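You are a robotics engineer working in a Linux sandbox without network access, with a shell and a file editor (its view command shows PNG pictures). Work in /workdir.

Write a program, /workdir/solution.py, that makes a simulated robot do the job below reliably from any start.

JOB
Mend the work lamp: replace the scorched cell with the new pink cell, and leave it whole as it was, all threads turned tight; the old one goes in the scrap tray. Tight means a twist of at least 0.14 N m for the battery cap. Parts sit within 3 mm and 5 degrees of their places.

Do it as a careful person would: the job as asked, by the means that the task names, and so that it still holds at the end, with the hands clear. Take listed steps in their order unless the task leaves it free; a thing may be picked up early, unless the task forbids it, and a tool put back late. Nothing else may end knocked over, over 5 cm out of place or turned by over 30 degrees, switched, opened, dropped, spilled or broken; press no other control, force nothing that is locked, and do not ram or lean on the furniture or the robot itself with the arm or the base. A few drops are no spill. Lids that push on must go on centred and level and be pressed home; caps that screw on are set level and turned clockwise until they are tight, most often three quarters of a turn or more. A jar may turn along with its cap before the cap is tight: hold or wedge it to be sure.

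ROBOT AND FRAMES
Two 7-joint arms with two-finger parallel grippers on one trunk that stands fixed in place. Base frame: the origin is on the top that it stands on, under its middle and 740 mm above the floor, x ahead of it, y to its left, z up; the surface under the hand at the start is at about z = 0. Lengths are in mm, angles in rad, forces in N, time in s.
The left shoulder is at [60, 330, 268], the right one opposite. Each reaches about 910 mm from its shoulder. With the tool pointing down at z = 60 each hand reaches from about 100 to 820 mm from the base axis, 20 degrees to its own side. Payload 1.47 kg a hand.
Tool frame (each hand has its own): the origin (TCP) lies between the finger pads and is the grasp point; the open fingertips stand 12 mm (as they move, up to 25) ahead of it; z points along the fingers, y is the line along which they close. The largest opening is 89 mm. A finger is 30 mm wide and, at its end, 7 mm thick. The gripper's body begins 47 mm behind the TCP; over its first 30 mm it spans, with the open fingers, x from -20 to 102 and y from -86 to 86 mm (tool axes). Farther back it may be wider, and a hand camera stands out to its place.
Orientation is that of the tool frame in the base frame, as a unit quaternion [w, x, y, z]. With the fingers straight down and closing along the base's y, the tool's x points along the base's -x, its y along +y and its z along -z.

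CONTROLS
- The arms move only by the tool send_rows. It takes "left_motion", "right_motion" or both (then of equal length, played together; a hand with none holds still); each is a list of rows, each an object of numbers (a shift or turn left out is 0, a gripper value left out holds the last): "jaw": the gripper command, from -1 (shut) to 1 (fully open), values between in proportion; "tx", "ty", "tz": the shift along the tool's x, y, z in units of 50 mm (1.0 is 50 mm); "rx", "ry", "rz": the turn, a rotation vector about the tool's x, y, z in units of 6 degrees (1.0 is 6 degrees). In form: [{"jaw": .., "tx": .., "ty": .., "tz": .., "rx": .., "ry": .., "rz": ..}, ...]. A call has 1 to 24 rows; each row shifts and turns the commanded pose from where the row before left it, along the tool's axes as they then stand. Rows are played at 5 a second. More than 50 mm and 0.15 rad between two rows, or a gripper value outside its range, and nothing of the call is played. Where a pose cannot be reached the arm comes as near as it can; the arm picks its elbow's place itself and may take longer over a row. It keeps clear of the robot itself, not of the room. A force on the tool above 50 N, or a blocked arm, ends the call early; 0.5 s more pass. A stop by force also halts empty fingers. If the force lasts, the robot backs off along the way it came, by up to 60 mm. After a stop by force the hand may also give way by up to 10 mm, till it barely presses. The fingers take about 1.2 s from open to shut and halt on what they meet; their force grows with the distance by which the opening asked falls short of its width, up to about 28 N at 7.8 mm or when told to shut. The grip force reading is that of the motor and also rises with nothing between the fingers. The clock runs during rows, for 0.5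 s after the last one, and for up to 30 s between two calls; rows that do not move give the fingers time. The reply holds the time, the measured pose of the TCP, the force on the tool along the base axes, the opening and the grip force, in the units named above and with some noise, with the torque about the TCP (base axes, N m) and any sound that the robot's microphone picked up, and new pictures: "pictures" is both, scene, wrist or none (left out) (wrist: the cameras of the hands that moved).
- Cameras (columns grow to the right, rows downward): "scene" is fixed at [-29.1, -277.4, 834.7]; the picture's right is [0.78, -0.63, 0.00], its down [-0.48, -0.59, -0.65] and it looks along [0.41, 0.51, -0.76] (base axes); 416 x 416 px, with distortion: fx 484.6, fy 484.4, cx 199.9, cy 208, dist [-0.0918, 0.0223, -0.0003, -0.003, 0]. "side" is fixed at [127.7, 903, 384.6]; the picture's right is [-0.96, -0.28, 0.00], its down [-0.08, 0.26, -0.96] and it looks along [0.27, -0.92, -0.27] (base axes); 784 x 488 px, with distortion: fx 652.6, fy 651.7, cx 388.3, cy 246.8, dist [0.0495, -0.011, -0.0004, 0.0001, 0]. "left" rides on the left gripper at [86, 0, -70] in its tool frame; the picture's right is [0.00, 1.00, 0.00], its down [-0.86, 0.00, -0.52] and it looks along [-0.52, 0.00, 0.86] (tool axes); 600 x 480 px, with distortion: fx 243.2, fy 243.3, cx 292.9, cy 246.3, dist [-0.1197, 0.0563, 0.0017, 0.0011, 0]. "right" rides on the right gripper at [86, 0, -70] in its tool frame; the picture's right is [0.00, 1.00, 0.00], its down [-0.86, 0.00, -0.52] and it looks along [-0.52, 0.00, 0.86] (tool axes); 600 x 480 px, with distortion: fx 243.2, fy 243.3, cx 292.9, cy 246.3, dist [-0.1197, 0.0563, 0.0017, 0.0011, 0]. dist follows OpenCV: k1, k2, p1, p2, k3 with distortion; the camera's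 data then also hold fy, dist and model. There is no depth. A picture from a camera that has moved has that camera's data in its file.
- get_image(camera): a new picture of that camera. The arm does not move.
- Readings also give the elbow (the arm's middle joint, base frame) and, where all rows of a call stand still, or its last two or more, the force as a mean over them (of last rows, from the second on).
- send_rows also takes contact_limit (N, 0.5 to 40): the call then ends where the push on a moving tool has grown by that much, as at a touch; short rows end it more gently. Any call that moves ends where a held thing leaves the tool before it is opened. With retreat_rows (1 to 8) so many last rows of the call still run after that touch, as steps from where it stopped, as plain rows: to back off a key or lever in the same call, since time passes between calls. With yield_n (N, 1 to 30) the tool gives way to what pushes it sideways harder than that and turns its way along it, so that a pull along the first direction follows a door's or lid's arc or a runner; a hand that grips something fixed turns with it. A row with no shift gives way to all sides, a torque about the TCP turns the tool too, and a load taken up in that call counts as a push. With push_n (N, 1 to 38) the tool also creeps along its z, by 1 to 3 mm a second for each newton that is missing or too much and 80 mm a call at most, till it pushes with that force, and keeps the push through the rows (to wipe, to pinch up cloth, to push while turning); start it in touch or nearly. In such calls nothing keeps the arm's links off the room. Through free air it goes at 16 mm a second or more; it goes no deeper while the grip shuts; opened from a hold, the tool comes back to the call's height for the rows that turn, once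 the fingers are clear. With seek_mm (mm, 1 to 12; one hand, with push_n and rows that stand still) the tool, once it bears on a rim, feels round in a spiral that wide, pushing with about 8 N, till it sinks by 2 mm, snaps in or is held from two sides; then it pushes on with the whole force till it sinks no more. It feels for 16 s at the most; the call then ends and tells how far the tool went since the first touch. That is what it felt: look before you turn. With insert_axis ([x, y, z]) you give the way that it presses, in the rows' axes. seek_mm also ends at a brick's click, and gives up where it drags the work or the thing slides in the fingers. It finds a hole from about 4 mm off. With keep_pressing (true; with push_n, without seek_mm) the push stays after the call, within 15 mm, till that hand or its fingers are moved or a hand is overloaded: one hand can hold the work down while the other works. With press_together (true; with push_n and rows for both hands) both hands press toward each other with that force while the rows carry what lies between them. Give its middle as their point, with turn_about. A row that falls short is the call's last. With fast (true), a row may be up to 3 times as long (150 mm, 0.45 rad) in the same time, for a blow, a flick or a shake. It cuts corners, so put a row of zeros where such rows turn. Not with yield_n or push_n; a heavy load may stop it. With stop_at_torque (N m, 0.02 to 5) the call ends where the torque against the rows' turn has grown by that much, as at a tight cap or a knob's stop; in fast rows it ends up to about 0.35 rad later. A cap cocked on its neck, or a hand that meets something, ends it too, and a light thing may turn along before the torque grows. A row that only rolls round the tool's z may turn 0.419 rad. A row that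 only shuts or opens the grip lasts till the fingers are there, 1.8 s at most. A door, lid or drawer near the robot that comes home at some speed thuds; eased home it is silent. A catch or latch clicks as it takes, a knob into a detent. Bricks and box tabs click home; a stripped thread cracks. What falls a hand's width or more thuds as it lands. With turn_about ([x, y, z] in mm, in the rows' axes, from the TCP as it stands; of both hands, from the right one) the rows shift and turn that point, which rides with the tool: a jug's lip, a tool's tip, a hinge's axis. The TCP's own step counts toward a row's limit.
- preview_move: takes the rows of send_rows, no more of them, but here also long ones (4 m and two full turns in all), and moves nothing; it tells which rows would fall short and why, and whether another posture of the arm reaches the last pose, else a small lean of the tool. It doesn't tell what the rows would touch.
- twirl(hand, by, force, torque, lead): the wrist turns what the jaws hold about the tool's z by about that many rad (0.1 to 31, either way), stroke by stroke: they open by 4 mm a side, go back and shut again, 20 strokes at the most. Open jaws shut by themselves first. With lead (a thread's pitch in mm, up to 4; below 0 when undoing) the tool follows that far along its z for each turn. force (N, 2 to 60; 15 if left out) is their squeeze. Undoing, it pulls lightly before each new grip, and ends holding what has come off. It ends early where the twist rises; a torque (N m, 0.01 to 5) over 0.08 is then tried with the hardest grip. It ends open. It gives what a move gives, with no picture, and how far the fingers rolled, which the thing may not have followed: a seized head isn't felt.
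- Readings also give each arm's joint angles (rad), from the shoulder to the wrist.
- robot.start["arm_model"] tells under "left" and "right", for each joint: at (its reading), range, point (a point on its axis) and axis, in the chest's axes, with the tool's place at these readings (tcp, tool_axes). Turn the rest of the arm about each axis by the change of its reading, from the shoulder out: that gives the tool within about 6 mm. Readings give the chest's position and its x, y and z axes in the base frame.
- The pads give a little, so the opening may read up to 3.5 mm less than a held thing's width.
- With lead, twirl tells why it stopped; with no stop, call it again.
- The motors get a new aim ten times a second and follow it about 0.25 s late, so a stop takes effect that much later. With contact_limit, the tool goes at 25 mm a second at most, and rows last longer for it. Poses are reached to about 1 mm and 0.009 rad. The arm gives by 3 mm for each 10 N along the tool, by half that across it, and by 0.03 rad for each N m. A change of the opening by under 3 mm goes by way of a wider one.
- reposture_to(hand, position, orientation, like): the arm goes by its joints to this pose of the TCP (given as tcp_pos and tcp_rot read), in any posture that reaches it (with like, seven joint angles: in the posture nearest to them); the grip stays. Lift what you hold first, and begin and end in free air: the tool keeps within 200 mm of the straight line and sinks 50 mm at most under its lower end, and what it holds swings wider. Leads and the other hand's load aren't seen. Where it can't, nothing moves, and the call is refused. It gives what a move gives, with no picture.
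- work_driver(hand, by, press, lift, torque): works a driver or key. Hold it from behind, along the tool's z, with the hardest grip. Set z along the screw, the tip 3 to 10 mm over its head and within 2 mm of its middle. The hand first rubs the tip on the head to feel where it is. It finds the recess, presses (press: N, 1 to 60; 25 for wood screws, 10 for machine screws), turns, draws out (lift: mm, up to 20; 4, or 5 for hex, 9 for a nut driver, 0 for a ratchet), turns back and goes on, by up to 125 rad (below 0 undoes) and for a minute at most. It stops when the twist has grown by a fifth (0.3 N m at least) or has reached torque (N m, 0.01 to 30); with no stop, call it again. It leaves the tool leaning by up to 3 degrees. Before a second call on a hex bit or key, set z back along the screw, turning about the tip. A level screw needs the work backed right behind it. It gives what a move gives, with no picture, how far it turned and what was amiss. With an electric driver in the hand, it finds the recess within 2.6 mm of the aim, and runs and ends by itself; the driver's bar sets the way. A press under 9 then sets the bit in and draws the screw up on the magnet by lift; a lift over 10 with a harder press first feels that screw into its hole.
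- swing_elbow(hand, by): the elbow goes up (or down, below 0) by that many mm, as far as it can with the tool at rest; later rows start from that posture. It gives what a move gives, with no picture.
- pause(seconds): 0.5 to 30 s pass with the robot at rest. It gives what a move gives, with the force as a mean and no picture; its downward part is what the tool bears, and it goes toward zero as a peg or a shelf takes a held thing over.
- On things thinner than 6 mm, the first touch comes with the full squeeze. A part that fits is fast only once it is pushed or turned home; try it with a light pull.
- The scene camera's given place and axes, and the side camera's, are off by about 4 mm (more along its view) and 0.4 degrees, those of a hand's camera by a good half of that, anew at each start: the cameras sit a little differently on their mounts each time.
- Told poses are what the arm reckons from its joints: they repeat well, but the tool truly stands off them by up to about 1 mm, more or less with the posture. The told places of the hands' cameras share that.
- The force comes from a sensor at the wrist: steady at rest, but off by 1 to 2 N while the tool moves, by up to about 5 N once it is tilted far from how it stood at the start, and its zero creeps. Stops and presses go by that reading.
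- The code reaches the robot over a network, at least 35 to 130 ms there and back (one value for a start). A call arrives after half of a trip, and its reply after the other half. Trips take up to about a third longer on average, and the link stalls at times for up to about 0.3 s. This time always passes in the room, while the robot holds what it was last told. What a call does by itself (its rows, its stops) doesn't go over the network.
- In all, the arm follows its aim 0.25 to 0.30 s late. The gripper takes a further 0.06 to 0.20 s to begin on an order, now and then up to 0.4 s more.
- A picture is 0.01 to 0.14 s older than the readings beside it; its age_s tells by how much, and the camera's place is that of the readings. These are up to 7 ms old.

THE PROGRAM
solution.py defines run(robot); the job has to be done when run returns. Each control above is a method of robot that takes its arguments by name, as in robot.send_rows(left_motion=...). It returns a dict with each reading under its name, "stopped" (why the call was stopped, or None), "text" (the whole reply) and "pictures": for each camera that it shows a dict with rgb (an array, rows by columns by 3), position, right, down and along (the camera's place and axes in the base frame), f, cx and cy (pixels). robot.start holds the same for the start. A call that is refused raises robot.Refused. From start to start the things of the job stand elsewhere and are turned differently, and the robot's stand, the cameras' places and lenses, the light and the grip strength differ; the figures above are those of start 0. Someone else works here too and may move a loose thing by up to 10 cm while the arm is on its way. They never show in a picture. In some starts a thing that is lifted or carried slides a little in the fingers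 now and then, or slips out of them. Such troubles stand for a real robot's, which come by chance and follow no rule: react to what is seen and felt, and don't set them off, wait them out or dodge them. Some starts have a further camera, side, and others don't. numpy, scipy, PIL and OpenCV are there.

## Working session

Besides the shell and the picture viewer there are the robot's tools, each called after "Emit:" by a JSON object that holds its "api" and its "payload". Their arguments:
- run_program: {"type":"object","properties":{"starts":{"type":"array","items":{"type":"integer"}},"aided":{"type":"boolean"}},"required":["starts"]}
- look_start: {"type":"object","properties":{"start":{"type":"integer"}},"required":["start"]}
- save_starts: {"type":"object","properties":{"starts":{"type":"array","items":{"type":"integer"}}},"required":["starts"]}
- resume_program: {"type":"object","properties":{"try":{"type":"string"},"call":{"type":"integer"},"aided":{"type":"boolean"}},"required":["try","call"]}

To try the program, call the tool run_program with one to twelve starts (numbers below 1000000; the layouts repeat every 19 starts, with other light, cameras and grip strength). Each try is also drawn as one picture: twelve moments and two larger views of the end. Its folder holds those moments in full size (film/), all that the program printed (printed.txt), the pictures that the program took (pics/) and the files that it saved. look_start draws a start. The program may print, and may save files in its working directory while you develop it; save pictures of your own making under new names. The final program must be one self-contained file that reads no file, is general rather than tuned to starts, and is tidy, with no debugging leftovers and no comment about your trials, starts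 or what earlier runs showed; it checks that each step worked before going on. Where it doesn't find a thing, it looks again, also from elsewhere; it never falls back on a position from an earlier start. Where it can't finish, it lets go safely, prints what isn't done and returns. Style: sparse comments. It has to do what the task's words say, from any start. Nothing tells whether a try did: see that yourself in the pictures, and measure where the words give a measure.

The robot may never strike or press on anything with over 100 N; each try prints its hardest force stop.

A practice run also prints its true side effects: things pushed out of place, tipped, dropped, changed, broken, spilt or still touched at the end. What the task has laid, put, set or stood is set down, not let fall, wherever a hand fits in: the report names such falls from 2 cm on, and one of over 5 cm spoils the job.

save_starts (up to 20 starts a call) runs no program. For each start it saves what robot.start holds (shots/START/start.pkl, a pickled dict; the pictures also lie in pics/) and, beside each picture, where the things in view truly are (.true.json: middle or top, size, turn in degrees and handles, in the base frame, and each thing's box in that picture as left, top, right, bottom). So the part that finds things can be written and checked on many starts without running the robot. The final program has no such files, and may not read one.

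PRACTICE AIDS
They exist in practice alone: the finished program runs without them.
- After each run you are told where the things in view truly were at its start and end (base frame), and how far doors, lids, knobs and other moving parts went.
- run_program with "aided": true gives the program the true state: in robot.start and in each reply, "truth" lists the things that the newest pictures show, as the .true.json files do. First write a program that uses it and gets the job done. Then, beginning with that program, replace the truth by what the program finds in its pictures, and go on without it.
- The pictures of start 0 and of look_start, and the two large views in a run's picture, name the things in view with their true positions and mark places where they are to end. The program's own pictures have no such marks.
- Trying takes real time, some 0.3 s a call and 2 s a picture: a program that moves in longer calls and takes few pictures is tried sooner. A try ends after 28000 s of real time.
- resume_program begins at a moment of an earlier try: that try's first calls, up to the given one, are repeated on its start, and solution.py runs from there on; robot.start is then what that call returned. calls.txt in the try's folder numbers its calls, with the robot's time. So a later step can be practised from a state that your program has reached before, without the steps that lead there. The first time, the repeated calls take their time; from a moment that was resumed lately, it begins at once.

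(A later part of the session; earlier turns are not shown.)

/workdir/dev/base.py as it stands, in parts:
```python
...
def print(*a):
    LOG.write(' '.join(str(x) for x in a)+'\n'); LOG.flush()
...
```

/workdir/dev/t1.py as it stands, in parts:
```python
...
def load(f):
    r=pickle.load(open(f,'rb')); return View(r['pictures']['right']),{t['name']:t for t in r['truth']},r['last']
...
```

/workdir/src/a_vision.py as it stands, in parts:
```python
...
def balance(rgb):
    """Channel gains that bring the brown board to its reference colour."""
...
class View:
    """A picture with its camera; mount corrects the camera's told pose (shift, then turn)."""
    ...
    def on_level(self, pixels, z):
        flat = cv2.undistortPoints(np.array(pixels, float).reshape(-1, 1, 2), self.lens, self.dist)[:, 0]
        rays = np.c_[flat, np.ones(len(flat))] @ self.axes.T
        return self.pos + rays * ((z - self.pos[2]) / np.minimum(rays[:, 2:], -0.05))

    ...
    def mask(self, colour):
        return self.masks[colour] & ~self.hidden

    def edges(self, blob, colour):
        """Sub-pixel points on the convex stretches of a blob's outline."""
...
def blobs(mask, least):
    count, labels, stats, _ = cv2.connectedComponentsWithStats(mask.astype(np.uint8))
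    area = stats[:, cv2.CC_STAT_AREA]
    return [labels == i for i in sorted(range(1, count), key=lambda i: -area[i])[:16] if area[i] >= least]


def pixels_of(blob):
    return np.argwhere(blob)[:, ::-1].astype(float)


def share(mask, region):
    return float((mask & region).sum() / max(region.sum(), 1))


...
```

```bash
cd /workdir && ls && ls dev src runs | head -100 && cat src/a_vision.py
```

```text
dev
mont.py
pics
runs
shots
solution.py
src
start0
summ.py
v
dev:
base.py
cal.pkl
e1.py
e2.py
e3.py
e4.py
e5.py
inhand.py
t1.py
t2.py
t3.py
t4.py

runs:
002_start0
003_start0
004_start0
005_start0
006_start1
006_start10
006_start13
006_start14
006_start2
006_start3
006_start4
006_start5
006_start6
006_start7
006_start8
006_start9

src:
a_vision.py
"""Replaces the work lamp's scorched cell. Lengths are in mm, angles in rad, forces in N."""
from dataclasses import dataclass

import cv2
import numpy as np
from scipy import ndimage
from scipy.optimize import least_squares
from scipy.spatial.transform import Rotation

DEG = np.pi / 180
UP = np.array([0.0, 0.0, 1.0])

BOARD_COLOUR = np.array([80.0, 57.0, 46.0])
BOARD_Z = 10.0
TRAY_HALF, TRAY_HEIGHT, TRAY_FLOOR = (60.0, 50.0), 30.0, 4.0
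# Heights above the lamp's foot.
BORE_FLOOR, NECK_TOP, CAP_SEAT, CAP_LOOSE = 8.0, 60.0, 54.3, 59.0
NECK_OFFSET = 22.0
THREAD_TURNS, THREAD_PITCH = 3.0, 1.5
TIGHT_TORQUE = 0.24


# ---------------------------------------------------------------- geometry

def turn(rotvec):
    return cv2.Rodrigues(np.asarray(rotvec, float))[0]


def unit(v):
    return np.asarray(v, float) / max(np.linalg.norm(v), 1e-9)


def heading(angle):
    return np.array([np.cos(angle), np.sin(angle), 0.0])


def bearing(v):
    return float(np.arctan2(v[1], v[0]))


def wrap(angle):
    return (angle + np.pi) % (2 * np.pi) - np.pi


def at(point, z):
    return np.array([point[0], point[1], z], float)


def apart(a, b):
    return float(np.hypot(a[0] - b[0], a[1] - b[1]))


def axes_along(axis):
    x = unit(np.cross(axis, np.eye(3)[np.argmin(np.abs(axis))]))
    return np.c_[x, np.cross(axis, x), axis]


def corners(xs, ys, zs):
    return np.array([(x, y, z) for x in xs for y in ys for z in zs], float)


def prism(half_x, half_y, radius, levels, steps=8):
    """Points round an upright box with rounded corners, at the given heights."""
    a = (np.arange(4 * steps) + 0.5) * np.pi / (2 * steps)
    x = np.sign(np.cos(a)) * (half_x - radius) + radius * np.cos(a)
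    y = np.sign(np.sin(a)) * (half_y - radius) + radius * np.sin(a)
    return np.vstack([np.c_[x, y, np.full(len(a), z)] for z in levels])


LAMP_BODY = np.vstack([prism(45.1 - inset, 26.1 - inset, 6.3 - inset, (rise, 53.9 - rise), 3)
                       for inset, rise in ((0, 4.3), (1.35, 1.35), (4.3, 0))])
LAMP_BUTTON = prism(6.7, 6.7, 6.7, (53.9, 55.8)) + [-25.8, 6.2, 0]


class Kind:
    def __init__(self, name, colour, radius, length):
        self.name, self.colour, self.radius, self.length = name, colour, radius, length
        self.points = prism(radius, radius, radius, (-length / 2, length / 2))


CAP = Kind("battery cap", "black", 17.5, 29.0)
NEW_CELL = Kind("pink cell", "pink", 10.5, 69.5)
OLD_CELL = Kind("scorched cell", "scorched", 10.5, 69.5)


@dataclass
class Part:
    """A cylinder; its axis points to a cell's plus end or the cap's closed end."""
    kind: Kind
    centre: np.ndarray
    axis: np.ndarray

    @property
    def points(self):
        return self.centre + self.kind.points @ axes_along(self.axis).T

    @property
    def foot(self):
        return self.centre - self.axis * self.kind.length / 2

    @property
    def low(self):
        return float(self.points[:, 2].min())

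    @property
    def high(self):
        return float(self.points[:, 2].max())

    @property
    def stands(self):
        return abs(self.axis[2]) > np.cos(25 * DEG)

    def carried(self, pos, axes):
        return Part(self.kind, pos + axes @ self.centre, axes @ self.axis)

    def relative_to(self, pos, axes):
        return Part(self.kind, axes.T @ (self.centre - pos), axes.T @ self.axis)


@dataclass
class Box:
    """The lamp or the tray: the middle of its foot and the bearing of its long side."""
    foot: np.ndarray
    yaw: float

    def place(self, points):
        return self.foot + np.asarray(points, float) @ turn(UP * self.yaw).T


class Lamp(Box):
    def neck(self, height):
        return self.place([NECK_OFFSET, 0, height])


# ---------------------------------------------------------------- pictures

def balance(rgb):
    """Channel gains that bring the brown board to its reference colour."""
    soft = cv2.GaussianBlur(np.asarray(rgb, np.float32), (0, 0), 1.5)
    r, g, b = np.moveaxis(soft / (soft.sum(axis=2, keepdims=True) + 1), 2, 0)
    brown = (r - g > 0.07) & (r - g < 0.24) & (g - b > -0.02) & (g - b < 0.14) & (soft[..., 0] > 40)
    if brown.sum() < 2000:
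        return np.ones(3, np.float32)
    return (BOARD_COLOUR / np.median(soft[brown], axis=0)).astype(np.float32)


def morph(mask, operation, size):
    kernel = cv2.getStructuringElement(cv2.MORPH_ELLIPSE, (size, size))
    return cv2.morphologyEx(mask.astype(np.uint8), operation, kernel).astype(bool)


def colours(rgb):
    """For each colour, a mask and a score that is high inside things of that colour."""
    r, g, b = np.moveaxis(cv2.GaussianBlur(rgb, (0, 0), 0.9), 2, 0)
    total = r + g + b + 1
    masks = {
        "yellow": (g - b > 0.18 * total) & (g > 40) & (r > g),
        "pink": (r + b - 2 * g > 0.15 * total) & (r + b - 2 * g > 26) & (r > b),
        "black": ((total < 150) & (abs(r - b) < 14)) | (total < 70),
        "board": (r - g > 0.07 * total) & (r - g < 0.2 * total) & (g > b) & (g - b < 0.13 * total) & (r > 36),
        "grey": (total > 120) & (abs(r - g) + abs(g - b) < 0.09 * total),
        "white": total > 440,
        "amber": (g - b > 0.14 * total) & (r > g) & (r > 30) & (g < 85),
    }
    other = ~masks["board"] & ~masks["grey"] & (g < 85) & (r > b)
    masks["scorched"] = morph(morph(other, cv2.MORPH_CLOSE, 5), cv2.MORPH_OPEN, 7)
    r, g, b = np.moveaxis(rgb, 2, 0)
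    scores = {"yellow": (r + g) / 2 - b, "pink": r + b - 2 * g, "black": -r,
              "scorched": masks["scorched"].astype(np.float32)}
    return masks, scores


class View:
    """A picture with its camera; mount corrects the camera's told pose (shift, then turn)."""

    def __init__(self, picture, gains, mount=np.zeros(6)):
        self.rgb = np.asarray(picture["rgb"], np.float32) * gains
        self.masks, self.scores = colours(self.rgb)
        self.hidden = np.zeros(self.rgb.shape[:2], bool)
        self.told_pos = np.array(picture["position"], float)
        self.told_axes = np.array([picture["right"], picture["down"], picture["along"]], float).T
        f = picture["f"]
        self.lens = np.array([[f, 0, picture["cx"]], [0, picture.get("fy", f), picture["cy"]], [0, 0, 1]], float)
        self.dist = np.array(picture.get("dist", np.zeros(5)), float)
        self.set_mount(mount)

    def set_mount(self, mount):
        self.pos = self.told_pos + self.told_axes @ mount[:3]
        self.axes = self.told_axes @ turn(mount[3:])

    def project(self, points):
        q = (np.atleast_2d(points) - self.pos) @ self.axes
        x, y = np.clip(q[:, :2] / np.maximum(q[:, 2:], 1.0), -4, 4).T
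        k1, k2, p1, p2, k3 = self.dist
        r2 = x * x + y * y
        radial = 1 + r2 * (k1 + r2 * (k2 + r2 * k3))
        u = x * radial + 2 * p1 * x * y + p2 * (r2 + 2 * x * x)
        v = y * radial + p1 * (r2 + 2 * y * y) + 2 * p2 * x * y
        return np.c_[u, v] * np.diag(self.lens)[:2] + self.lens[:2, 2]

    def on_level(self, pixels, z):
        flat = cv2.undistortPoints(np.array(pixels, float).reshape(-1, 1, 2), self.lens, self.dist)[:, 0]
        rays = np.c_[flat, np.ones(len(flat))] @ self.axes.T
        return self.pos + rays * ((z - self.pos[2]) / np.minimum(rays[:, 2:], -0.05))

    def outline(self, points):
        pixels = self.project(points)
        return pixels[cv2.convexHull(pixels.astype(np.float32), returnPoints=False)[:, 0]]

    def silhouette(self, points):
        polygon = np.round(self.outline(points) * 8).astype(np.int32)
        return cv2.fillConvexPoly(np.zeros(self.hidden.shape, np.uint8), polygon, 1, shift=3).astype(bool)

    def mask(self, colour):
        return self.masks[colour] & ~self.hidden

    def edges(self, blob, colour):
        """Sub-pixel points on the convex stretches of a blob's outline."""
        contours = cv2.findContours(blob.astype(np.uint8), cv2.RETR_EXTERNAL, cv2.CHAIN_APPROX_NONE)[0]
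        contour = max(contours, key=len)
        hull = cv2.convexHull(contour)
        points = contour[::1 + len(contour) // 160, 0].astype(float)
        keep = np.all((points > 3) & (points < np.array(blob.shape[::-1]) - 4), axis=1)
        keep &= outside_by(hull[:, 0].astype(float), points) > -2.5
        keep &= sample(morph(self.hidden, cv2.MORPH_DILATE, 3).astype(np.float32), points) < 0.5
        points = points[keep]
        soft = cv2.GaussianBlur(cv2.fillConvexPoly(np.zeros(blob.shape, np.float32), hull, 1), (0, 0), 2)
        normals = np.stack([sample(soft, points - d) - sample(soft, points + d) for d in np.eye(2)], axis=1)
        normals = (normals / (np.linalg.norm(normals, axis=1, keepdims=True) + 1e-9))[:, None]
        steps = np.arange(-3, 3.6, 0.25)
        line = points[:, None] + steps[:, None] * normals
        score = cv2.GaussianBlur(self.scores[colour], (0, 0), 0.6)
        fall = sample(score, line - 0.6 * normals) - sample(score, line + 0.6 * normals)
        weight = np.maximum(fall - 0.6 * fall.max(axis=1, keepdims=True), 0) + 1e-9
        return points + normals[:, 0] * (weight @ steps / weight.sum(axis=1))[:, None]


def sample(image, pixels):
    return ndimage.map_coordinates(image, [pixels[..., 1], pixels[..., 0]], order=1, mode="nearest")


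def outside_by(polygon, pixels):
    side = np.roll(polygon, -1, axis=0) - polygon
    normal = np.c_[side[:, 1], -side[:, 0]] / (np.linalg.norm(side, axis=1, keepdims=True) + 1e-12)
    return (pixels @ normal.T - (polygon * normal).sum(axis=1)).max(axis=1)


def blobs(mask, least):
    count, labels, stats, _ = cv2.connectedComponentsWithStats(mask.astype(np.uint8))
    area = stats[:, cv2.CC_STAT_AREA]
    return [labels == i for i in sorted(range(1, count), key=lambda i: -area[i])[:16] if area[i] >= least]


def pixels_of(blob):
    return np.argwhere(blob)[:, ::-1].astype(float)


def share(mask, region):
    return float((mask & region).sum() / max(region.sum(), 1))


def solve(residuals, start, scale, spread=0.6):
    return least_squares(residuals, start, x_scale=scale, loss="cauchy", f_scale=spread, ftol=1e-4, max_nfev=30)


# ---------------------------------------------------------------- finding the lamp

def lamp_residuals(lamp, view, body, button):
    return np.r_[outside_by(view.outline(lamp.place(LAMP_BODY)), body),
                 outside_by(view.outline(lamp.place(LAMP_BUTTON)), button)]


def fit_lamp(view, body, button, z):
    spot = view.on_level(button.mean(axis=0), z + LAMP_BUTTON[:, 2].mean())[0]

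    def residuals(p):
        return lamp_residuals(Lamp(at(p, z), p[2]), view, body, button)

    starts = [at(spot - turn(UP * yaw) @ LAMP_BUTTON.mean(axis=0), yaw) for yaw in np.arange(-180, 180, 10) * DEG]
    start = min(starts, key=lambda p: np.abs(residuals(p)).mean())
    fit = solve(residuals, solve(residuals, start, [1, 1, 0.03], 3).x, [1, 1, 0.03], 0.5)
    return float(np.mean(np.abs(fit.fun[:len(body)]) < 1.8)), Lamp(at(fit.x, z), wrap(fit.x[2]))


def find_lamp(view, z=BOARD_Z):
    """The lamp, and the edges of its yellow body and black button; None if it is not seen."""
    best, found = 0.65, None
    for blob in blobs(view.mask("yellow"), 500)[:6]:
        for hole in blobs(ndimage.binary_fill_holes(blob) & ~blob, 25)[:4]:
            size = 4 * view.on_level(pixels_of(hole), z + 55)[:, :2].std(axis=0)
            if size.min() < 9 or size.max() > 17 or share(view.masks["grey"] & ~view.masks["black"], hole) > 0.5:
                continue
            body, button = view.edges(blob, "yellow"), view.edges(hole, "black")
            if len(body) < 30 or len(button) < 8:
                continue
            match, lamp = fit_lamp(view, body, button, z)
            if match > best:
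                best, found = match, (lamp, body, button)
    return found


def calibrate(lamp, sightings):
    """The lamp's pose and the hand camera's mount error that best explain several views."""
    def residuals(p):
        parts = [p[4:7] / 3, p[7:] / 0.005]
        for view, body, button in sightings:
            view.set_mount(p[4:])
            parts.append(lamp_residuals(Lamp(p[:3], p[3]), view, body, button))
        return np.concatenate(parts)

    scale = [1, 1, 1, 0.02, 1, 1, 1, 0.005, 0.005, 0.005]
    rough = solve(residuals, np.r_[lamp.foot, lamp.yaw, np.zeros(6)], scale, 3)
    fit = solve(residuals, rough.x, scale, 0.4)
    lamp = Lamp(fit.x[:3], wrap(fit.x[3]))
    residuals(fit.x)
    worst = max(np.median(np.abs(lamp_residuals(lamp, *sighting))) for sighting in sightings)
    return lamp, fit.x[4:], worst


# ---------------------------------------------------------------- finding the cells and the cap

def agreement(view, part):
    """How well (0 to 1) the part's colour fills its silhouette and stops at its outline."""
    shape = view.silhouette(part.points)
    inner = morph(shape, cv2.MORPH_ERODE, 3) & ~view.hidden
    band = morph(shape, cv2.MORPH_DILATE, 11) & ~morph(shape, cv2.MORPH_DILATE, 5) & ~view.hidden
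    if inner.sum() < max(40, 0.4 * cv2.contourArea(view.outline(part.points).astype(np.float32))):
        return 0.0
    if part.kind is not NEW_CELL and (share(view.masks["amber"], inner) > 0.12) != (part.kind is OLD_CELL):
        return 0.0
    mask = view.mask(part.kind.colour)
    return share(mask, inner) ** 2 * (1 - share(mask, band))


def fit_part(part, sightings, lean=True):
    """The pose near the given one whose outline best runs through the edges seen."""
    frame = axes_along(part.axis)[:, :2]

    def posed(p):
        return Part(part.kind, p[:3], unit(part.axis + frame @ p[3:]) if lean else part.axis)

    def residuals(p):
        points = posed(p).points
        return np.concatenate([outside_by(view.outline(points), edges) for view, edges in sightings])

    count = 5 if lean else 3
    start, scale = np.r_[part.centre, 0, 0][:count], [1, 1, 1, 0.03, 0.03][:count]
    fit = solve(residuals, solve(residuals, start, scale, 4).x, scale)
    return fit.cost, posed(fit.x)


def fit_resting(view, kind, edges, pixel, yaw):
    """From one view, a part that stands (yaw None) or lies at about the board's height."""
    z = BOARD_Z - 2 + (kind.length / 2 if yaw is None else kind.radius)

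    def posed(p):
        return Part(kind, at(p, z), UP if yaw is None else heading(p[2]))

    def residuals(p):
        return outside_by(view.outline(posed(p).points), edges)

    return posed(solve(residuals, at(view.on_level(pixel, z)[0], yaw or 0.0), [1, 1, 0.03], 1.5).x)


def spot_parts(view, kind):
    """Likely places of a part in one picture, the best first."""
    found = []
    for blob in blobs(view.mask(kind.colour), 80):
        pixels, edges = pixels_of(blob), view.edges(blob, kind.colour)
        flat = view.on_level(pixels, BOARD_Z + kind.radius)[:, :2]
        spread, directions = np.linalg.eigh(np.cov(flat.T))
        if len(edges) < 12 or spread[0] < (0.35 * kind.radius) ** 2 or spread[1] > 60 ** 2:
            continue
        thickest = np.unravel_index(np.argmax(ndimage.distance_transform_edt(blob)), blob.shape)[::-1]
        ends = pixels[np.argsort(flat @ directions[:, 1])]
        third = len(ends) // 3
        seeds = (pixels.mean(axis=0), thickest, ends[:third].mean(axis=0), ends[-third:].mean(axis=0))
        best = (0.0, None)
        for seed in seeds:
            for yaw in (None, bearing(directions[:, 1])):
                part = fit_resting(view, kind, edges, seed, yaw)
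                best = max(best, (agreement(view, part), part), key=lambda pair: pair[0])
            if best[0] > 0.75:
                break
        if best[0] > 0.4:
            found.append(best)
    return [part for _, part in sorted(found, key=lambda pair: -pair[0])]


def edges_near(view, part):
    shape = view.silhouette(part.points)
    mask = view.mask(part.kind.colour) & morph(shape, cv2.MORPH_DILATE, 61 if part.kind is NEW_CELL else 21)
    blob = max(blobs(mask, 100), key=lambda b: share(b, shape), default=None)
    if blob is None or share(blob, shape) < 0.2:
        return None
    edges = view.edges(blob, part.kind.colour)
    return edges if len(edges) >= 15 else None


def face_colour(view, points):
    pixels = view.project(points)
    return np.array([sample(view.rgb[..., i], pixels) for i in range(3)]).T


def plus_end_vote(view, cell):
    """Above 0 where the red band lies at the end that the axis points to."""
    toward = view.pos - cell.centre
    side = unit(toward - cell.axis * (toward @ cell.axis)) * cell.kind.radius
    redness = []
    for sign in (1, -1):
        rgb = face_colour(view, cell.centre + side + sign * np.arange(20, 32)[:, None] * cell.axis)
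        redness.append(np.max((rgb[:, 0] - rgb[:, 1:].max(axis=1)) / (rgb.sum(axis=1) + 30)))
    return redness[0] - redness[1]


def closed_end_vote(view, cap):
    """Above 0 where the cap's plain, closed face lies at the end that the axis points to."""
    facing = unit(view.pos - cap.centre) @ cap.axis
    middle = cap.centre + np.sign(facing) * cap.axis * CAP.length / 2
    disc = np.vstack([prism(r, r, r, (0,), 4) for r in (4, 8, 12)]) @ axes_along(cap.axis).T
    dark, bright = np.percentile(face_colour(view, middle + disc).sum(axis=1), [15, 85])
    return facing ** 3 * (1 if dark > 0.6 * bright else -1)


def measure_part(views, guess):
    """A part's pose from close views; None unless they all agree with it."""
    sightings = [(view, edges_near(view, guess)) for view in views]
    sightings = [(view, edges) for view, edges in sightings if edges is not None]
    if len(sightings) < 2:
        return None
    kind = guess.kind
    upright_cost, part = fit_part(Part(kind, guess.centre, UP), sightings, lean=False)
    axes = [guess.axis] + [heading(yaw) for yaw in np.arange(0, 180, 45) * DEG]
    cost, leaning = min((fit_part(Part(kind, guess.centre, axis), sightings) for axis in axes), key=lambda f: f[0])
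    if abs(leaning.axis[2]) < np.cos(6 * DEG) and cost < 0.75 * upright_cost:
        part = leaning
    if sorted(agreement(view, part) for view, _ in sightings)[-2] < 0.55 or not -6 < part.low < 100:
        return None
    vote = closed_end_vote if kind is CAP else plus_end_vote
    if kind is not OLD_CELL and sum(vote(view, part) for view, _ in sightings) < 0:
        part.axis = -part.axis
    return part


def fit_held(view, held, pos, axes):
    """A held part in tool axes, from the hand's picture; flat pads leave it one plane to move in."""
    edges = edges_near(view, held.carried(pos, axes))
    if edges is None:
        return None

    def posed(p):
        return Part(held.kind, p[:3], turn([p[3], p[4], 0]) @ held.axis)

    def residuals(p):
        points = posed(p).carried(pos, axes).points
        return np.r_[outside_by(view.outline(points), edges), p[1], 100 * p[3]]

    scale = [1, 1, 1, 0.03, 0.03]
    part = posed(solve(residuals, solve(residuals, np.r_[held.centre, 0, 0], scale, 4).x, scale).x)
    return part if agreement(view, part.carried(pos, axes)) > 0.5 else None


# ---------------------------------------------------------------- the bench from above

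class Plan:
    """A top view of the bench, on a grid, made from one picture."""
    CELL = 2.0
    ORIGIN = np.array([0.0, -700.0])
    GRID = np.stack(np.mgrid[0:400, 0:700], axis=-1) * CELL + ORIGIN

    def __init__(self, view):
        self.view = view
        self.bare = self.lay(view.mask("board"), BOARD_Z) > 0.5
        self.board = np.zeros(self.bare.shape, bool)
        for blob in blobs(morph(self.bare, cv2.MORPH_OPEN, 5), 2000):
            self.board |= blob
        if self.board.any():
            self.board = self.footprint(self.GRID[self.board])
        table = self.lay(view.mask("grey") & ~view.masks["white"], 0) > 0.5
        clutter = morph(~table & ~self.board, cv2.MORPH_OPEN, 7)
        self.ground = np.minimum(2.0 * self.CELL * ndimage.distance_transform_edt(clutter), 260)
        self.ground[self.board] = BOARD_Z
        dark = morph(self.lay(view.mask("black"), BOARD_Z + 8) > 0.5, cv2.MORPH_OPEN, 3)
        self.ground[self.board & dark] = BOARD_Z + 17

    def lay(self, image, z):
        points = np.c_[self.GRID.reshape(-1, 2), np.full(self.GRID[..., 0].size, z)]
        pixels = self.view.project(points).reshape(self.GRID.shape).astype(np.float32)
        return cv2.remap(image.astype(np.float32), pixels, None, cv2.INTER_LINEAR)

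    @classmethod
    def index(cls, points):
        cells = np.round((np.atleast_2d(points)[:, :2] - cls.ORIGIN) / cls.CELL).astype(np.int32)
        return tuple(np.clip(cells, 0, np.array(cls.GRID.shape[:2]) - 1).T)

    @classmethod
    def footprint(cls, points):
        hull = cv2.convexHull(np.array(cls.index(points)[::-1], np.int32).T.copy())
        return cv2.fillConvexPoly(np.zeros(cls.GRID.shape[:2], np.uint8), hull, 1).astype(bool)

    def find_tray(self):
        """The place where all four sides of the tray's rim show, round a grey floor."""
        rim_z = BOARD_Z + TRAY_HEIGHT
        seen = morph(self.lay(~self.view.hidden, rim_z) > 0.9, cv2.MORPH_ERODE, 7)
        light = np.log(self.lay(cv2.GaussianBlur(self.view.rgb[..., 2], (0, 0), 0.7), rim_z) + 15)
        grey = self.lay(self.view.mask("grey") & ~self.view.masks["white"], rim_z)
        layers = np.dstack([light, grey, seen]).astype(np.float32)
        long, short = (int(round((half - 1) / self.CELL)) for half in TRAY_HALF)
        best, tray = 0.55, None
        for degrees in range(0, 180, 3):
            warp = cv2.getRotationMatrix2D((350, 200), degrees, 1) + [[0, 0, 0], [0, 0, 150]]
            light, grey, seen = cv2.split(cv2.warpAffine(layers, warp, (700, 700)))
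            score = np.minimum(cv2.blur(grey, (2 * short - 10, 2 * long - 10)) / 0.75, 1)
            sides = []
            for axis, half, run in ((0, long, (2 * short - 8, 1)), (1, short, (1, 2 * long - 8))):
                ridge = np.minimum(light - np.roll(light, 3, axis), light - np.roll(light, -3, axis))
                ridge = ndimage.maximum_filter1d(np.clip(ridge / 0.12, 0, 1) * seen, 5, axis)
                sides += [np.roll(cv2.blur(ridge, run), shift, axis) for shift in (half, -half)]
            score = cv2.blur(score * (np.mean(sides, axis=0) + np.min(sides, axis=0)) / 2, (3, 3))
            row, column = np.unravel_index(np.argmax(score), score.shape)
            if score[row, column] > best:
                back = cv2.invertAffineTransform(warp)[::-1]
                middle = back @ [column, row, 1] * self.CELL + self.ORIGIN
                best, tray = score[row, column], Box(at(middle, BOARD_Z), bearing(back[:, 1]))
        return tray
```

```bash
cd /workdir && cat dev/base.py dev/e5.py dev/t4.py mont.py
```

```text
import numpy as np, pickle, cv2, time
from scipy.spatial.transform import Rotation as Rot

def quat2R(q): return Rot.from_quat([q[1],q[2],q[3],q[0]]).as_matrix()
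def R2quat(R):
    q=Rot.from_matrix(R).as_quat(); return [float(q[3]),float(q[0]),float(q[1]),float(q[2])]
def down(az):
    x=np.array([np.cos(az),np.sin(az),0]); z=np.array([0,0,-1.]); return np.c_[x,np.cross(z,x),z]
def ry(a): return Rot.from_rotvec([0,a,0]).as_matrix()
D=np.pi/180
LOG=open('log.txt','w')
def print(*a):
    LOG.write(' '.join(str(x) for x in a)+'\n'); LOG.flush()
class B:
    def __init__(s,robot):
        s.r=robot; s.n=0; s.truth={}; s.take(robot.start); s.take(robot.pause(seconds=0.5)); s.aim={h:s.pose(h) for h in ('left','right')}
    def take(s,rep):
        s.last=rep
        for t in rep.get('truth') or []:
            if isinstance(t,dict): s.truth[t['name']]=t
        return rep
    def pose(s,h): return np.array(s.last[h+'_tcp_pos'],float),quat2R(s.last[h+'_tcp_rot'])
    def show(s,h,tag=''):
        L=s.last; p,R=s.pose(h)
        print(tag,L['time_s'],h[0],p,'az %.1f'%(np.arctan2(R[1,0],R[0,0])/D),'F',L[h+'_contact_force'],'T',L[h+'_torque'],'w',L[h+'_gripper_width'],'g',L[h+'_grasp_force'],'stop',str(L['stopped'])[:110],[l for l in L['text'].split('\n') if not l.startswith(('left_','right_','chest','time_s','right joints','left joints','stopped'))])
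    def rows(s,h,p,R=None,step=40,turn=0.14,jaw=None):
        p0,R0=s.aim[h]; p=np.array(p,float)
        if R is None: R=R0
        rv=Rot.from_matrix(R0.T@R).as_rotvec()
        n=max(1,int(np.ceil(max(np.linalg.norm(p-p0)/step,np.linalg.norm(rv)/turn))))
        out=[]
        for i in range(n):
            Ri=R0@Rot.from_rotvec(rv*i/n).as_matrix(); t=Ri.T@(p-p0)/n/50; r=rv/n/(6*D)
            d=dict(zip(('tx','ty','tz','rx','ry','rz'),map(float,[*t,*r])))
            if jaw is not None: d['jaw']=jaw
            out.append(d)
        return out
    def go(s,h,p,R=None,step=40,turn=0.14,jaw=None,**k):
        rows=s.rows(h,p,R,step,turn,jaw)
        for i in range(0,len(rows),24):
            s.take(s.r.send_rows(**{h+'_motion':rows[i:i+24]},**k))
            if s.last['stopped']: break
        s.aim[h]=s.pose(h) if s.last['stopped'] else (np.array(p,float),s.aim[h][1] if R is None else R)
        s.show(h,'go %s'%np.round(p,1))
    def send(s,h,rows,**k):
        s.take(s.r.send_rows(**{h+'_motion':rows},**k)); s.show(h,'send')
    def jaw(s,h,w):
        s.take(s.r.send_rows(**{h+'_motion':[{'jaw':float(np.clip(w/44.5-1,-1,1))}]})); s.show(h,'jaw %s'%w)
    def pic(s,c,tag=''):
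        rep=s.r.get_image(camera=c); 
        for t in rep.get('truth') or []:
            s.truth[t['name']]=t
        s.n+=1; rep['last']={k:v for k,v in s.last.items() if k not in('pictures','text')}
        pickle.dump(rep,open('p%02d_%s_%s.pkl'%(s.n,c,tag),'wb')); return rep
    def tr(s,*names):
        for n in names or ('work lamp','battery cap','scorched cell','pink cell'):
            t=s.truth.get(n)
            if t: print('   T',n,t['centre'],t['yaw'],t['tilt'],t['foot_top_z'],t['size'])

    def roll(s,h,a,dz=0,step=0.4,**k):
        n=int(np.ceil(abs(a)/step)); s.send(h,[{'rz':float(a/n/(6*D)),'tz':dz/n/50}]*n,**k)
        p,R=s.aim[h]; s.aim[h]=s.pose(h) if s.last['stopped'] else (p+R[:,2]*dz,R@Rot.from_rotvec([0,0,a]).as_matrix())
    def syncz(s,h):
        s.aim[h][0][2]=s.pose(h)[0][2]
def run(robot):
    b=B(robot); h='right'; R=down(np.pi)
    P=lambda n: np.array(b.truth[n]['centre'],float)
    at=lambda z,c:[c[0],c[1],z]
    b.go('left',[250,560,350],R)
    c=P('battery cap')
    b.go(h,at(260,c+[100,0,0]),R); b.pic(h,'survey'); b.tr()
    for az,z in ((180,180),(90,180),(0,180),(-90,180),(-90,130),(0,130),(90,130),(180,130)):
        c=P('battery cap'); b.go(h,at(z,c),down(az*D)); b.pic(h,'cal')
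    b.tr()
    b.roll(h,265*D); b.jaw(h,50)
    for i in range(5):
        b.go(h,at(97+i,c)); b.jaw(h,0)
        b.send(h,[{'tx':0}]*3,push_n=9 if i==0 else 5)
        if i==0:
            b.roll(h,-5*D,push_n=9,step=0.03); b.roll(h,-35*D,push_n=9,step=0.1); b.roll(h,-240*D,push_n=5)
        else: b.roll(h,-(280 if i<4 else 150)*D,push_n=5)
        if i==4: break
        b.jaw(h,50); b.roll(h,(280 if i<3 else 150)*D,dz=-6); b.syncz(h)
    b.syncz(h); b.go(h,at(105,c)); b.syncz(h); b.pic(h,'capheld'); b.tr()
    b.go(h,at(140,c),R,step=10); b.pic(h,'capheld'); b.tr('battery cap')
    k=c+[90,0,0]
    b.go(h,at(140,k)); b.go(h,at(60,k)); b.pic(h,'capheld'); b.tr('battery cap'); b.go(h,at(36,k),contact_limit=3,step=3); b.jaw(h,50)
    b.go(h,at(130,k)); b.go(h,at(130,c)); b.pic(h,'old'); b.tr()
    c=P('scorched cell'); b.jaw(h,36); b.go(h,at(98,c)); b.jaw(h,0); b.pic(h,'oldheld'); b.go(h,at(162,c),step=10); b.pic(h,'oldheld'); b.tr('scorched cell')
    t=P('scrap tray'); b.go(h,at(162,t)); b.go(h,at(112,t)); b.pic(h,'oldheld'); b.tr('scorched cell','scrap tray'); b.go(h,at(88,t),contact_limit=3,step=3); b.jaw(h,50); b.go(h,at(160,t)); b.pic(h,'tray'); b.tr()
    b.go(h,at(130,c)); b.pic(h,'neck')
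    p=P('pink cell'); b.go(h,at(150,p)); b.pic(h,'pink'); b.tr('pink cell')
    p=P('pink cell'); b.go(h,at(120,p)); b.pic(h,'pink'); b.tr('pink cell')
    p=P('pink cell'); b.go(h,at(120,p)); b.go(h,at(90,p)); b.jaw(h,0); b.pic(h,'pinkheld'); b.tr('pink cell'); b.go(h,at(162,p),step=15); b.pic(h,'pinkheld'); b.tr('pink cell')
    b.go(h,at(162,c)); b.pic(h,'pinkheld'); b.tr('pink cell','work lamp')
    b.go(h,at(140,c),step=3,contact_limit=3)
    if b.last['stopped']:
        b.pic(h,'pinkheld'); b.tr('pink cell','work lamp')
        b.send(h,[{'tx':0}]*3,push_n=6,seek_mm=4); b.aim[h]=b.pose(h); c=b.pose(h)[0]; b.pic(h,'pinkheld'); b.tr('pink cell','work lamp')
    b.go(h,at(95,c),step=5,contact_limit=6); b.jaw(h,50); b.go(h,at(160,c),R); b.go(h,at(130,c)); b.pic(h,'pinkin'); b.tr()
    c=P('pink cell'); k=P('battery cap'); b.go(h,at(130,k)); b.go(h,at(85,k)); b.pic(h,'cap'); k=P('battery cap'); b.go(h,at(85,k)); b.go(h,at(42,k)); b.jaw(h,0); b.pic(h,'capheld'); b.tr('battery cap')
    b.go(h,at(138,k),step=15); b.go(h,at(138,c),down(195*D)); b.pic(h,'capheld'); b.tr(); b.go(h,at(92,c),contact_limit=4,step=4); b.pic(h,'capheld'); b.tr('battery cap')
    for i in range(6):
        b.send(h,[{'tx':0}]*3,push_n=7)
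        if i<3: b.roll(h,280*D,push_n=7,stop_at_torque=0.1)
        else:
            b.roll(h,160*D,push_n=8,stop_at_torque=0.1)
            for j in range(15):
                b.roll(h,8*D,push_n=8)
                if b.last['right_torque'][2]>0.24: break
        if b.last['stopped'] or b.last['right_torque'][2]>0.2: break
        b.jaw(h,50); b.syncz(h); b.roll(h,-280*D,dz=-7); b.syncz(h); b.go(h,at(98,c)); b.jaw(h,0)
    b.jaw(h,50); b.go(h,at(160,c)); b.pic(h,'end'); b.tr()
import sys,glob,pickle,json,time; sys.path.insert(0,'src')
from a_vision import *
np.set_printoptions(precision=1,suppress=True,linewidth=200)
for s in range(19):
    d=pickle.load(open(f'shots/{s}/start.pkl','rb')); T={t['name']:t for t in json.load(open(f'shots/{s}/pics/000_right.true.json'))['things']}
    for cam in ['right']:
        p=d['pictures'][cam]; v=View(p,balance(p['rgb'])); v.hidden[285:]=True
        t=time.time(); L=find_lamp(v); t1=time.time(); P=spot_parts(v,NEW_CELL); C=spot_parts(v,CAP); O=spot_parts(v,OLD_CELL); t2=time.time(); pl=Plan(v); tr=pl.find_tray(); t3=time.time()
        print(s,L and (L[0].neck(69)-T['battery cap']['centre'],round(L[0].yaw/DEG)),[(q.centre-T['pink cell']['centre'],q.axis) for q in P],[round(agreement(v,q),2) for q in C],[round(agreement(v,q),2) for q in O],tr and (tr.foot-T['scrap tray']['centre'],round(tr.yaw/DEG)),np.diff([t,t1,t2,t3]))
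import sys,glob,pickle
from PIL import Image,ImageDraw
import argparse
a=argparse.ArgumentParser(); a.add_argument('f',nargs='+'); a.add_argument('-c',type=int,default=3); a.add_argument('-s',type=float,default=1); a.add_argument('-b',default=None); a.add_argument('-o',default='/workdir/v/m.jpg')
a=a.parse_args(); ims=[]
for f in a.f:
    if f.endswith('.pkl'):
        d=pickle.load(open(f,'rb')); p=list(d['pictures'].values())[0] if 'pictures' in d else d; im=Image.fromarray(p['rgb'])
    else: im=Image.open(f).convert('RGB')
    if a.b: im=im.crop(tuple(map(int,a.b.split(','))))
    im=im.resize((int(im.width*a.s),int(im.height*a.s)),Image.LANCZOS); ImageDraw.Draw(im).text((3,3),f[-32:],fill='red'); ims.append(im)
w=max(i.width for i in ims);h=max(i.height for i in ims);c=min(a.c,len(ims))
W=Image.new('RGB',(w*c,h*((len(ims)+c-1)//c)))
for i,im in enumerate(ims): W.paste(im,(i%c*w,i//c*h))
W.save(a.o,quality=92)
```

```bash
cd /workdir && python mont.py runs/006_start{1,2,3,6,7,10}/p01*.pkl -c 3
```

```text
(no output)
```

View /workdir/v/m.jpg

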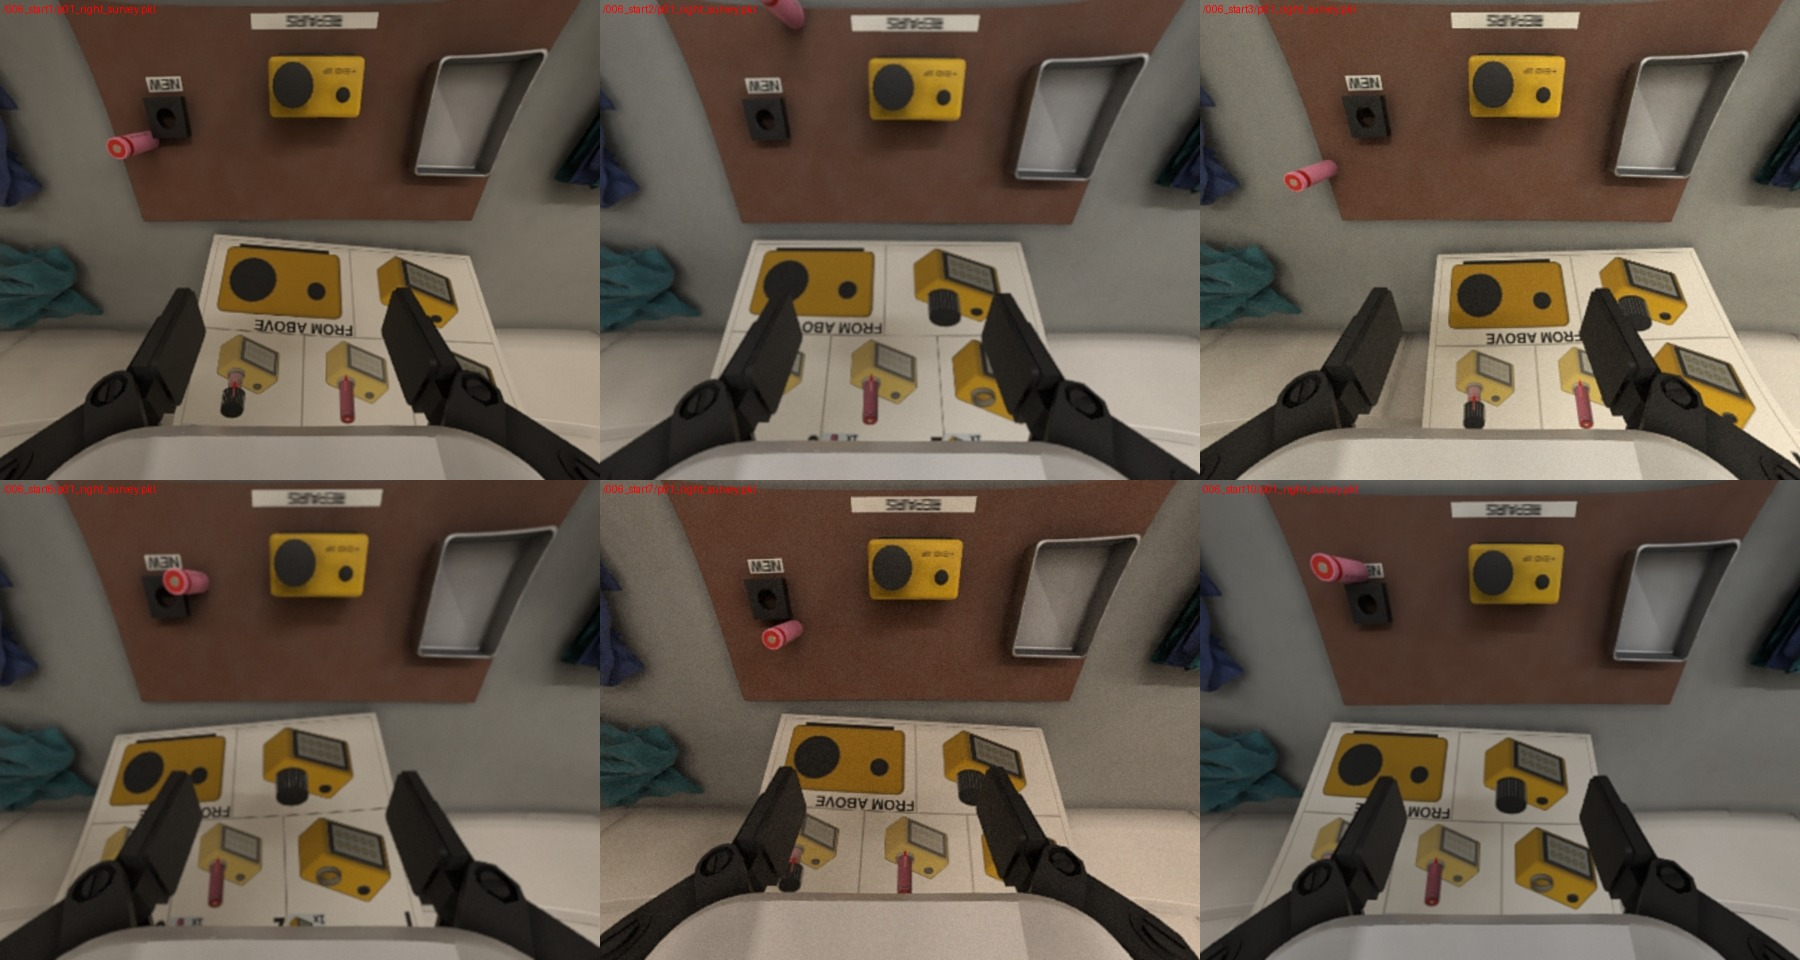

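```bash
cd /workdir && cat > dev/t5.py <<'E'
import sys,glob,pickle,json,time; sys.path.insert(0,'src')
from a_vision import *
np.set_printoptions(precision=1,suppress=True,linewidth=200)
for s in (3,6,7,10,13,14,16,0):
    d=pickle.load(open(f'shots/{s}/start.pkl','rb'))
    p=d['pictures']['right']; v=View(p,balance(p['rgb'])); v.hidden[285:]=True
    print(s,d['right_tcp_pos'])
    for blob in blobs(v.mask("yellow"), 500)[:6]:
        print('  blob',blob.sum(),pixels_of(blob).mean(0))
        for hole in blobs(ndimage.binary_fill_holes(blob) & ~blob, 5)[:4]:
            size = 4 * v.on_level(pixels_of(hole), 65)[:, :2].std(axis=0)
            print('     ',hole.sum(),size,share(v.masks["grey"] & ~v.masks["black"], hole),len(v.edges(hole,'black')))
E
python dev/t5.py; python mont.py shots/{3,6,7,10,13,14}/pics/000_right.png -c 3
```

```text
3 [367.0, -137.8, 357.8]
  blob 2067 [413.7 135.7]
      32 [9.6 8.8] 0.0 16
  blob 1639 [388.  269.2]
  blob 636 [469.2 273.6]
6 [316.4, -49.1, 375.2]
  blob 1972 [243.5 265.5]
      95 [25.9 23.7] 0.0 29
  blob 1903 [356.8 132.9]
      539 [37.7 37.9] 0.0 73
      24 [8.5 7.6] 0.0 13
  blob 1087 [334. 267.]
      6 [5.2 6.8] 0.0 6
7 [342.4, -189.7, 351.4]
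  blob 1867 [411.1 153.6]
      28 [8.8 9.3] 0.0 15
  blob 1658 [343.8 269.1]
10 [383.5, -77.6, 378.1]
  blob 2886 [267.7 261.8]
      776 [69.6 65.9] 0.0 87
      105 [25.9 24.3] 0.0 30
  blob 1932 [373.3 126.1]
      563 [36.6 40.2] 0.0 74
      30 [8.9 9.1] 0.0 16
  blob 972 [360.8 267. ]
13 [334.6, -203.8, 372.4]
  blob 1696 [385.3 155.8]
      23 [7.9 9. ] 0.0 13
  blob 1552 [290.5 269.8]
  blob 583 [369.7 274.1]
14 [348.5, -178.6, 370.7]
  blob 1783 [401.8 149.2]
      23 [8.1 8.5] 0.0 14
  blob 1670 [364.7 267.7]
  blob 757 [450.2 272.2]
16 [450.3, -106.3, 278.7]
  blob 5791 [279.1 214.3]
      1592 [56.2 66.1] 0.0 127
      253 [22.6 25.9] 0.0 50
  blob 3505 [443.8  16.4]
  blob 2058 [420.8 216.4]
      39 [ 8.2 15.4] 0.0 20
0 [383.3, -81.0, 374.1]
  blob 2081 [395.8 264.7]
      97 [28.7 26.7] 0.0 30
  blob 2027 [409.  122.8]
      655 [36.2 46.6] 0.0 82
      40 [ 9.7 10.8] 0.0 18
  blob 844 [480.8 269.8]
```

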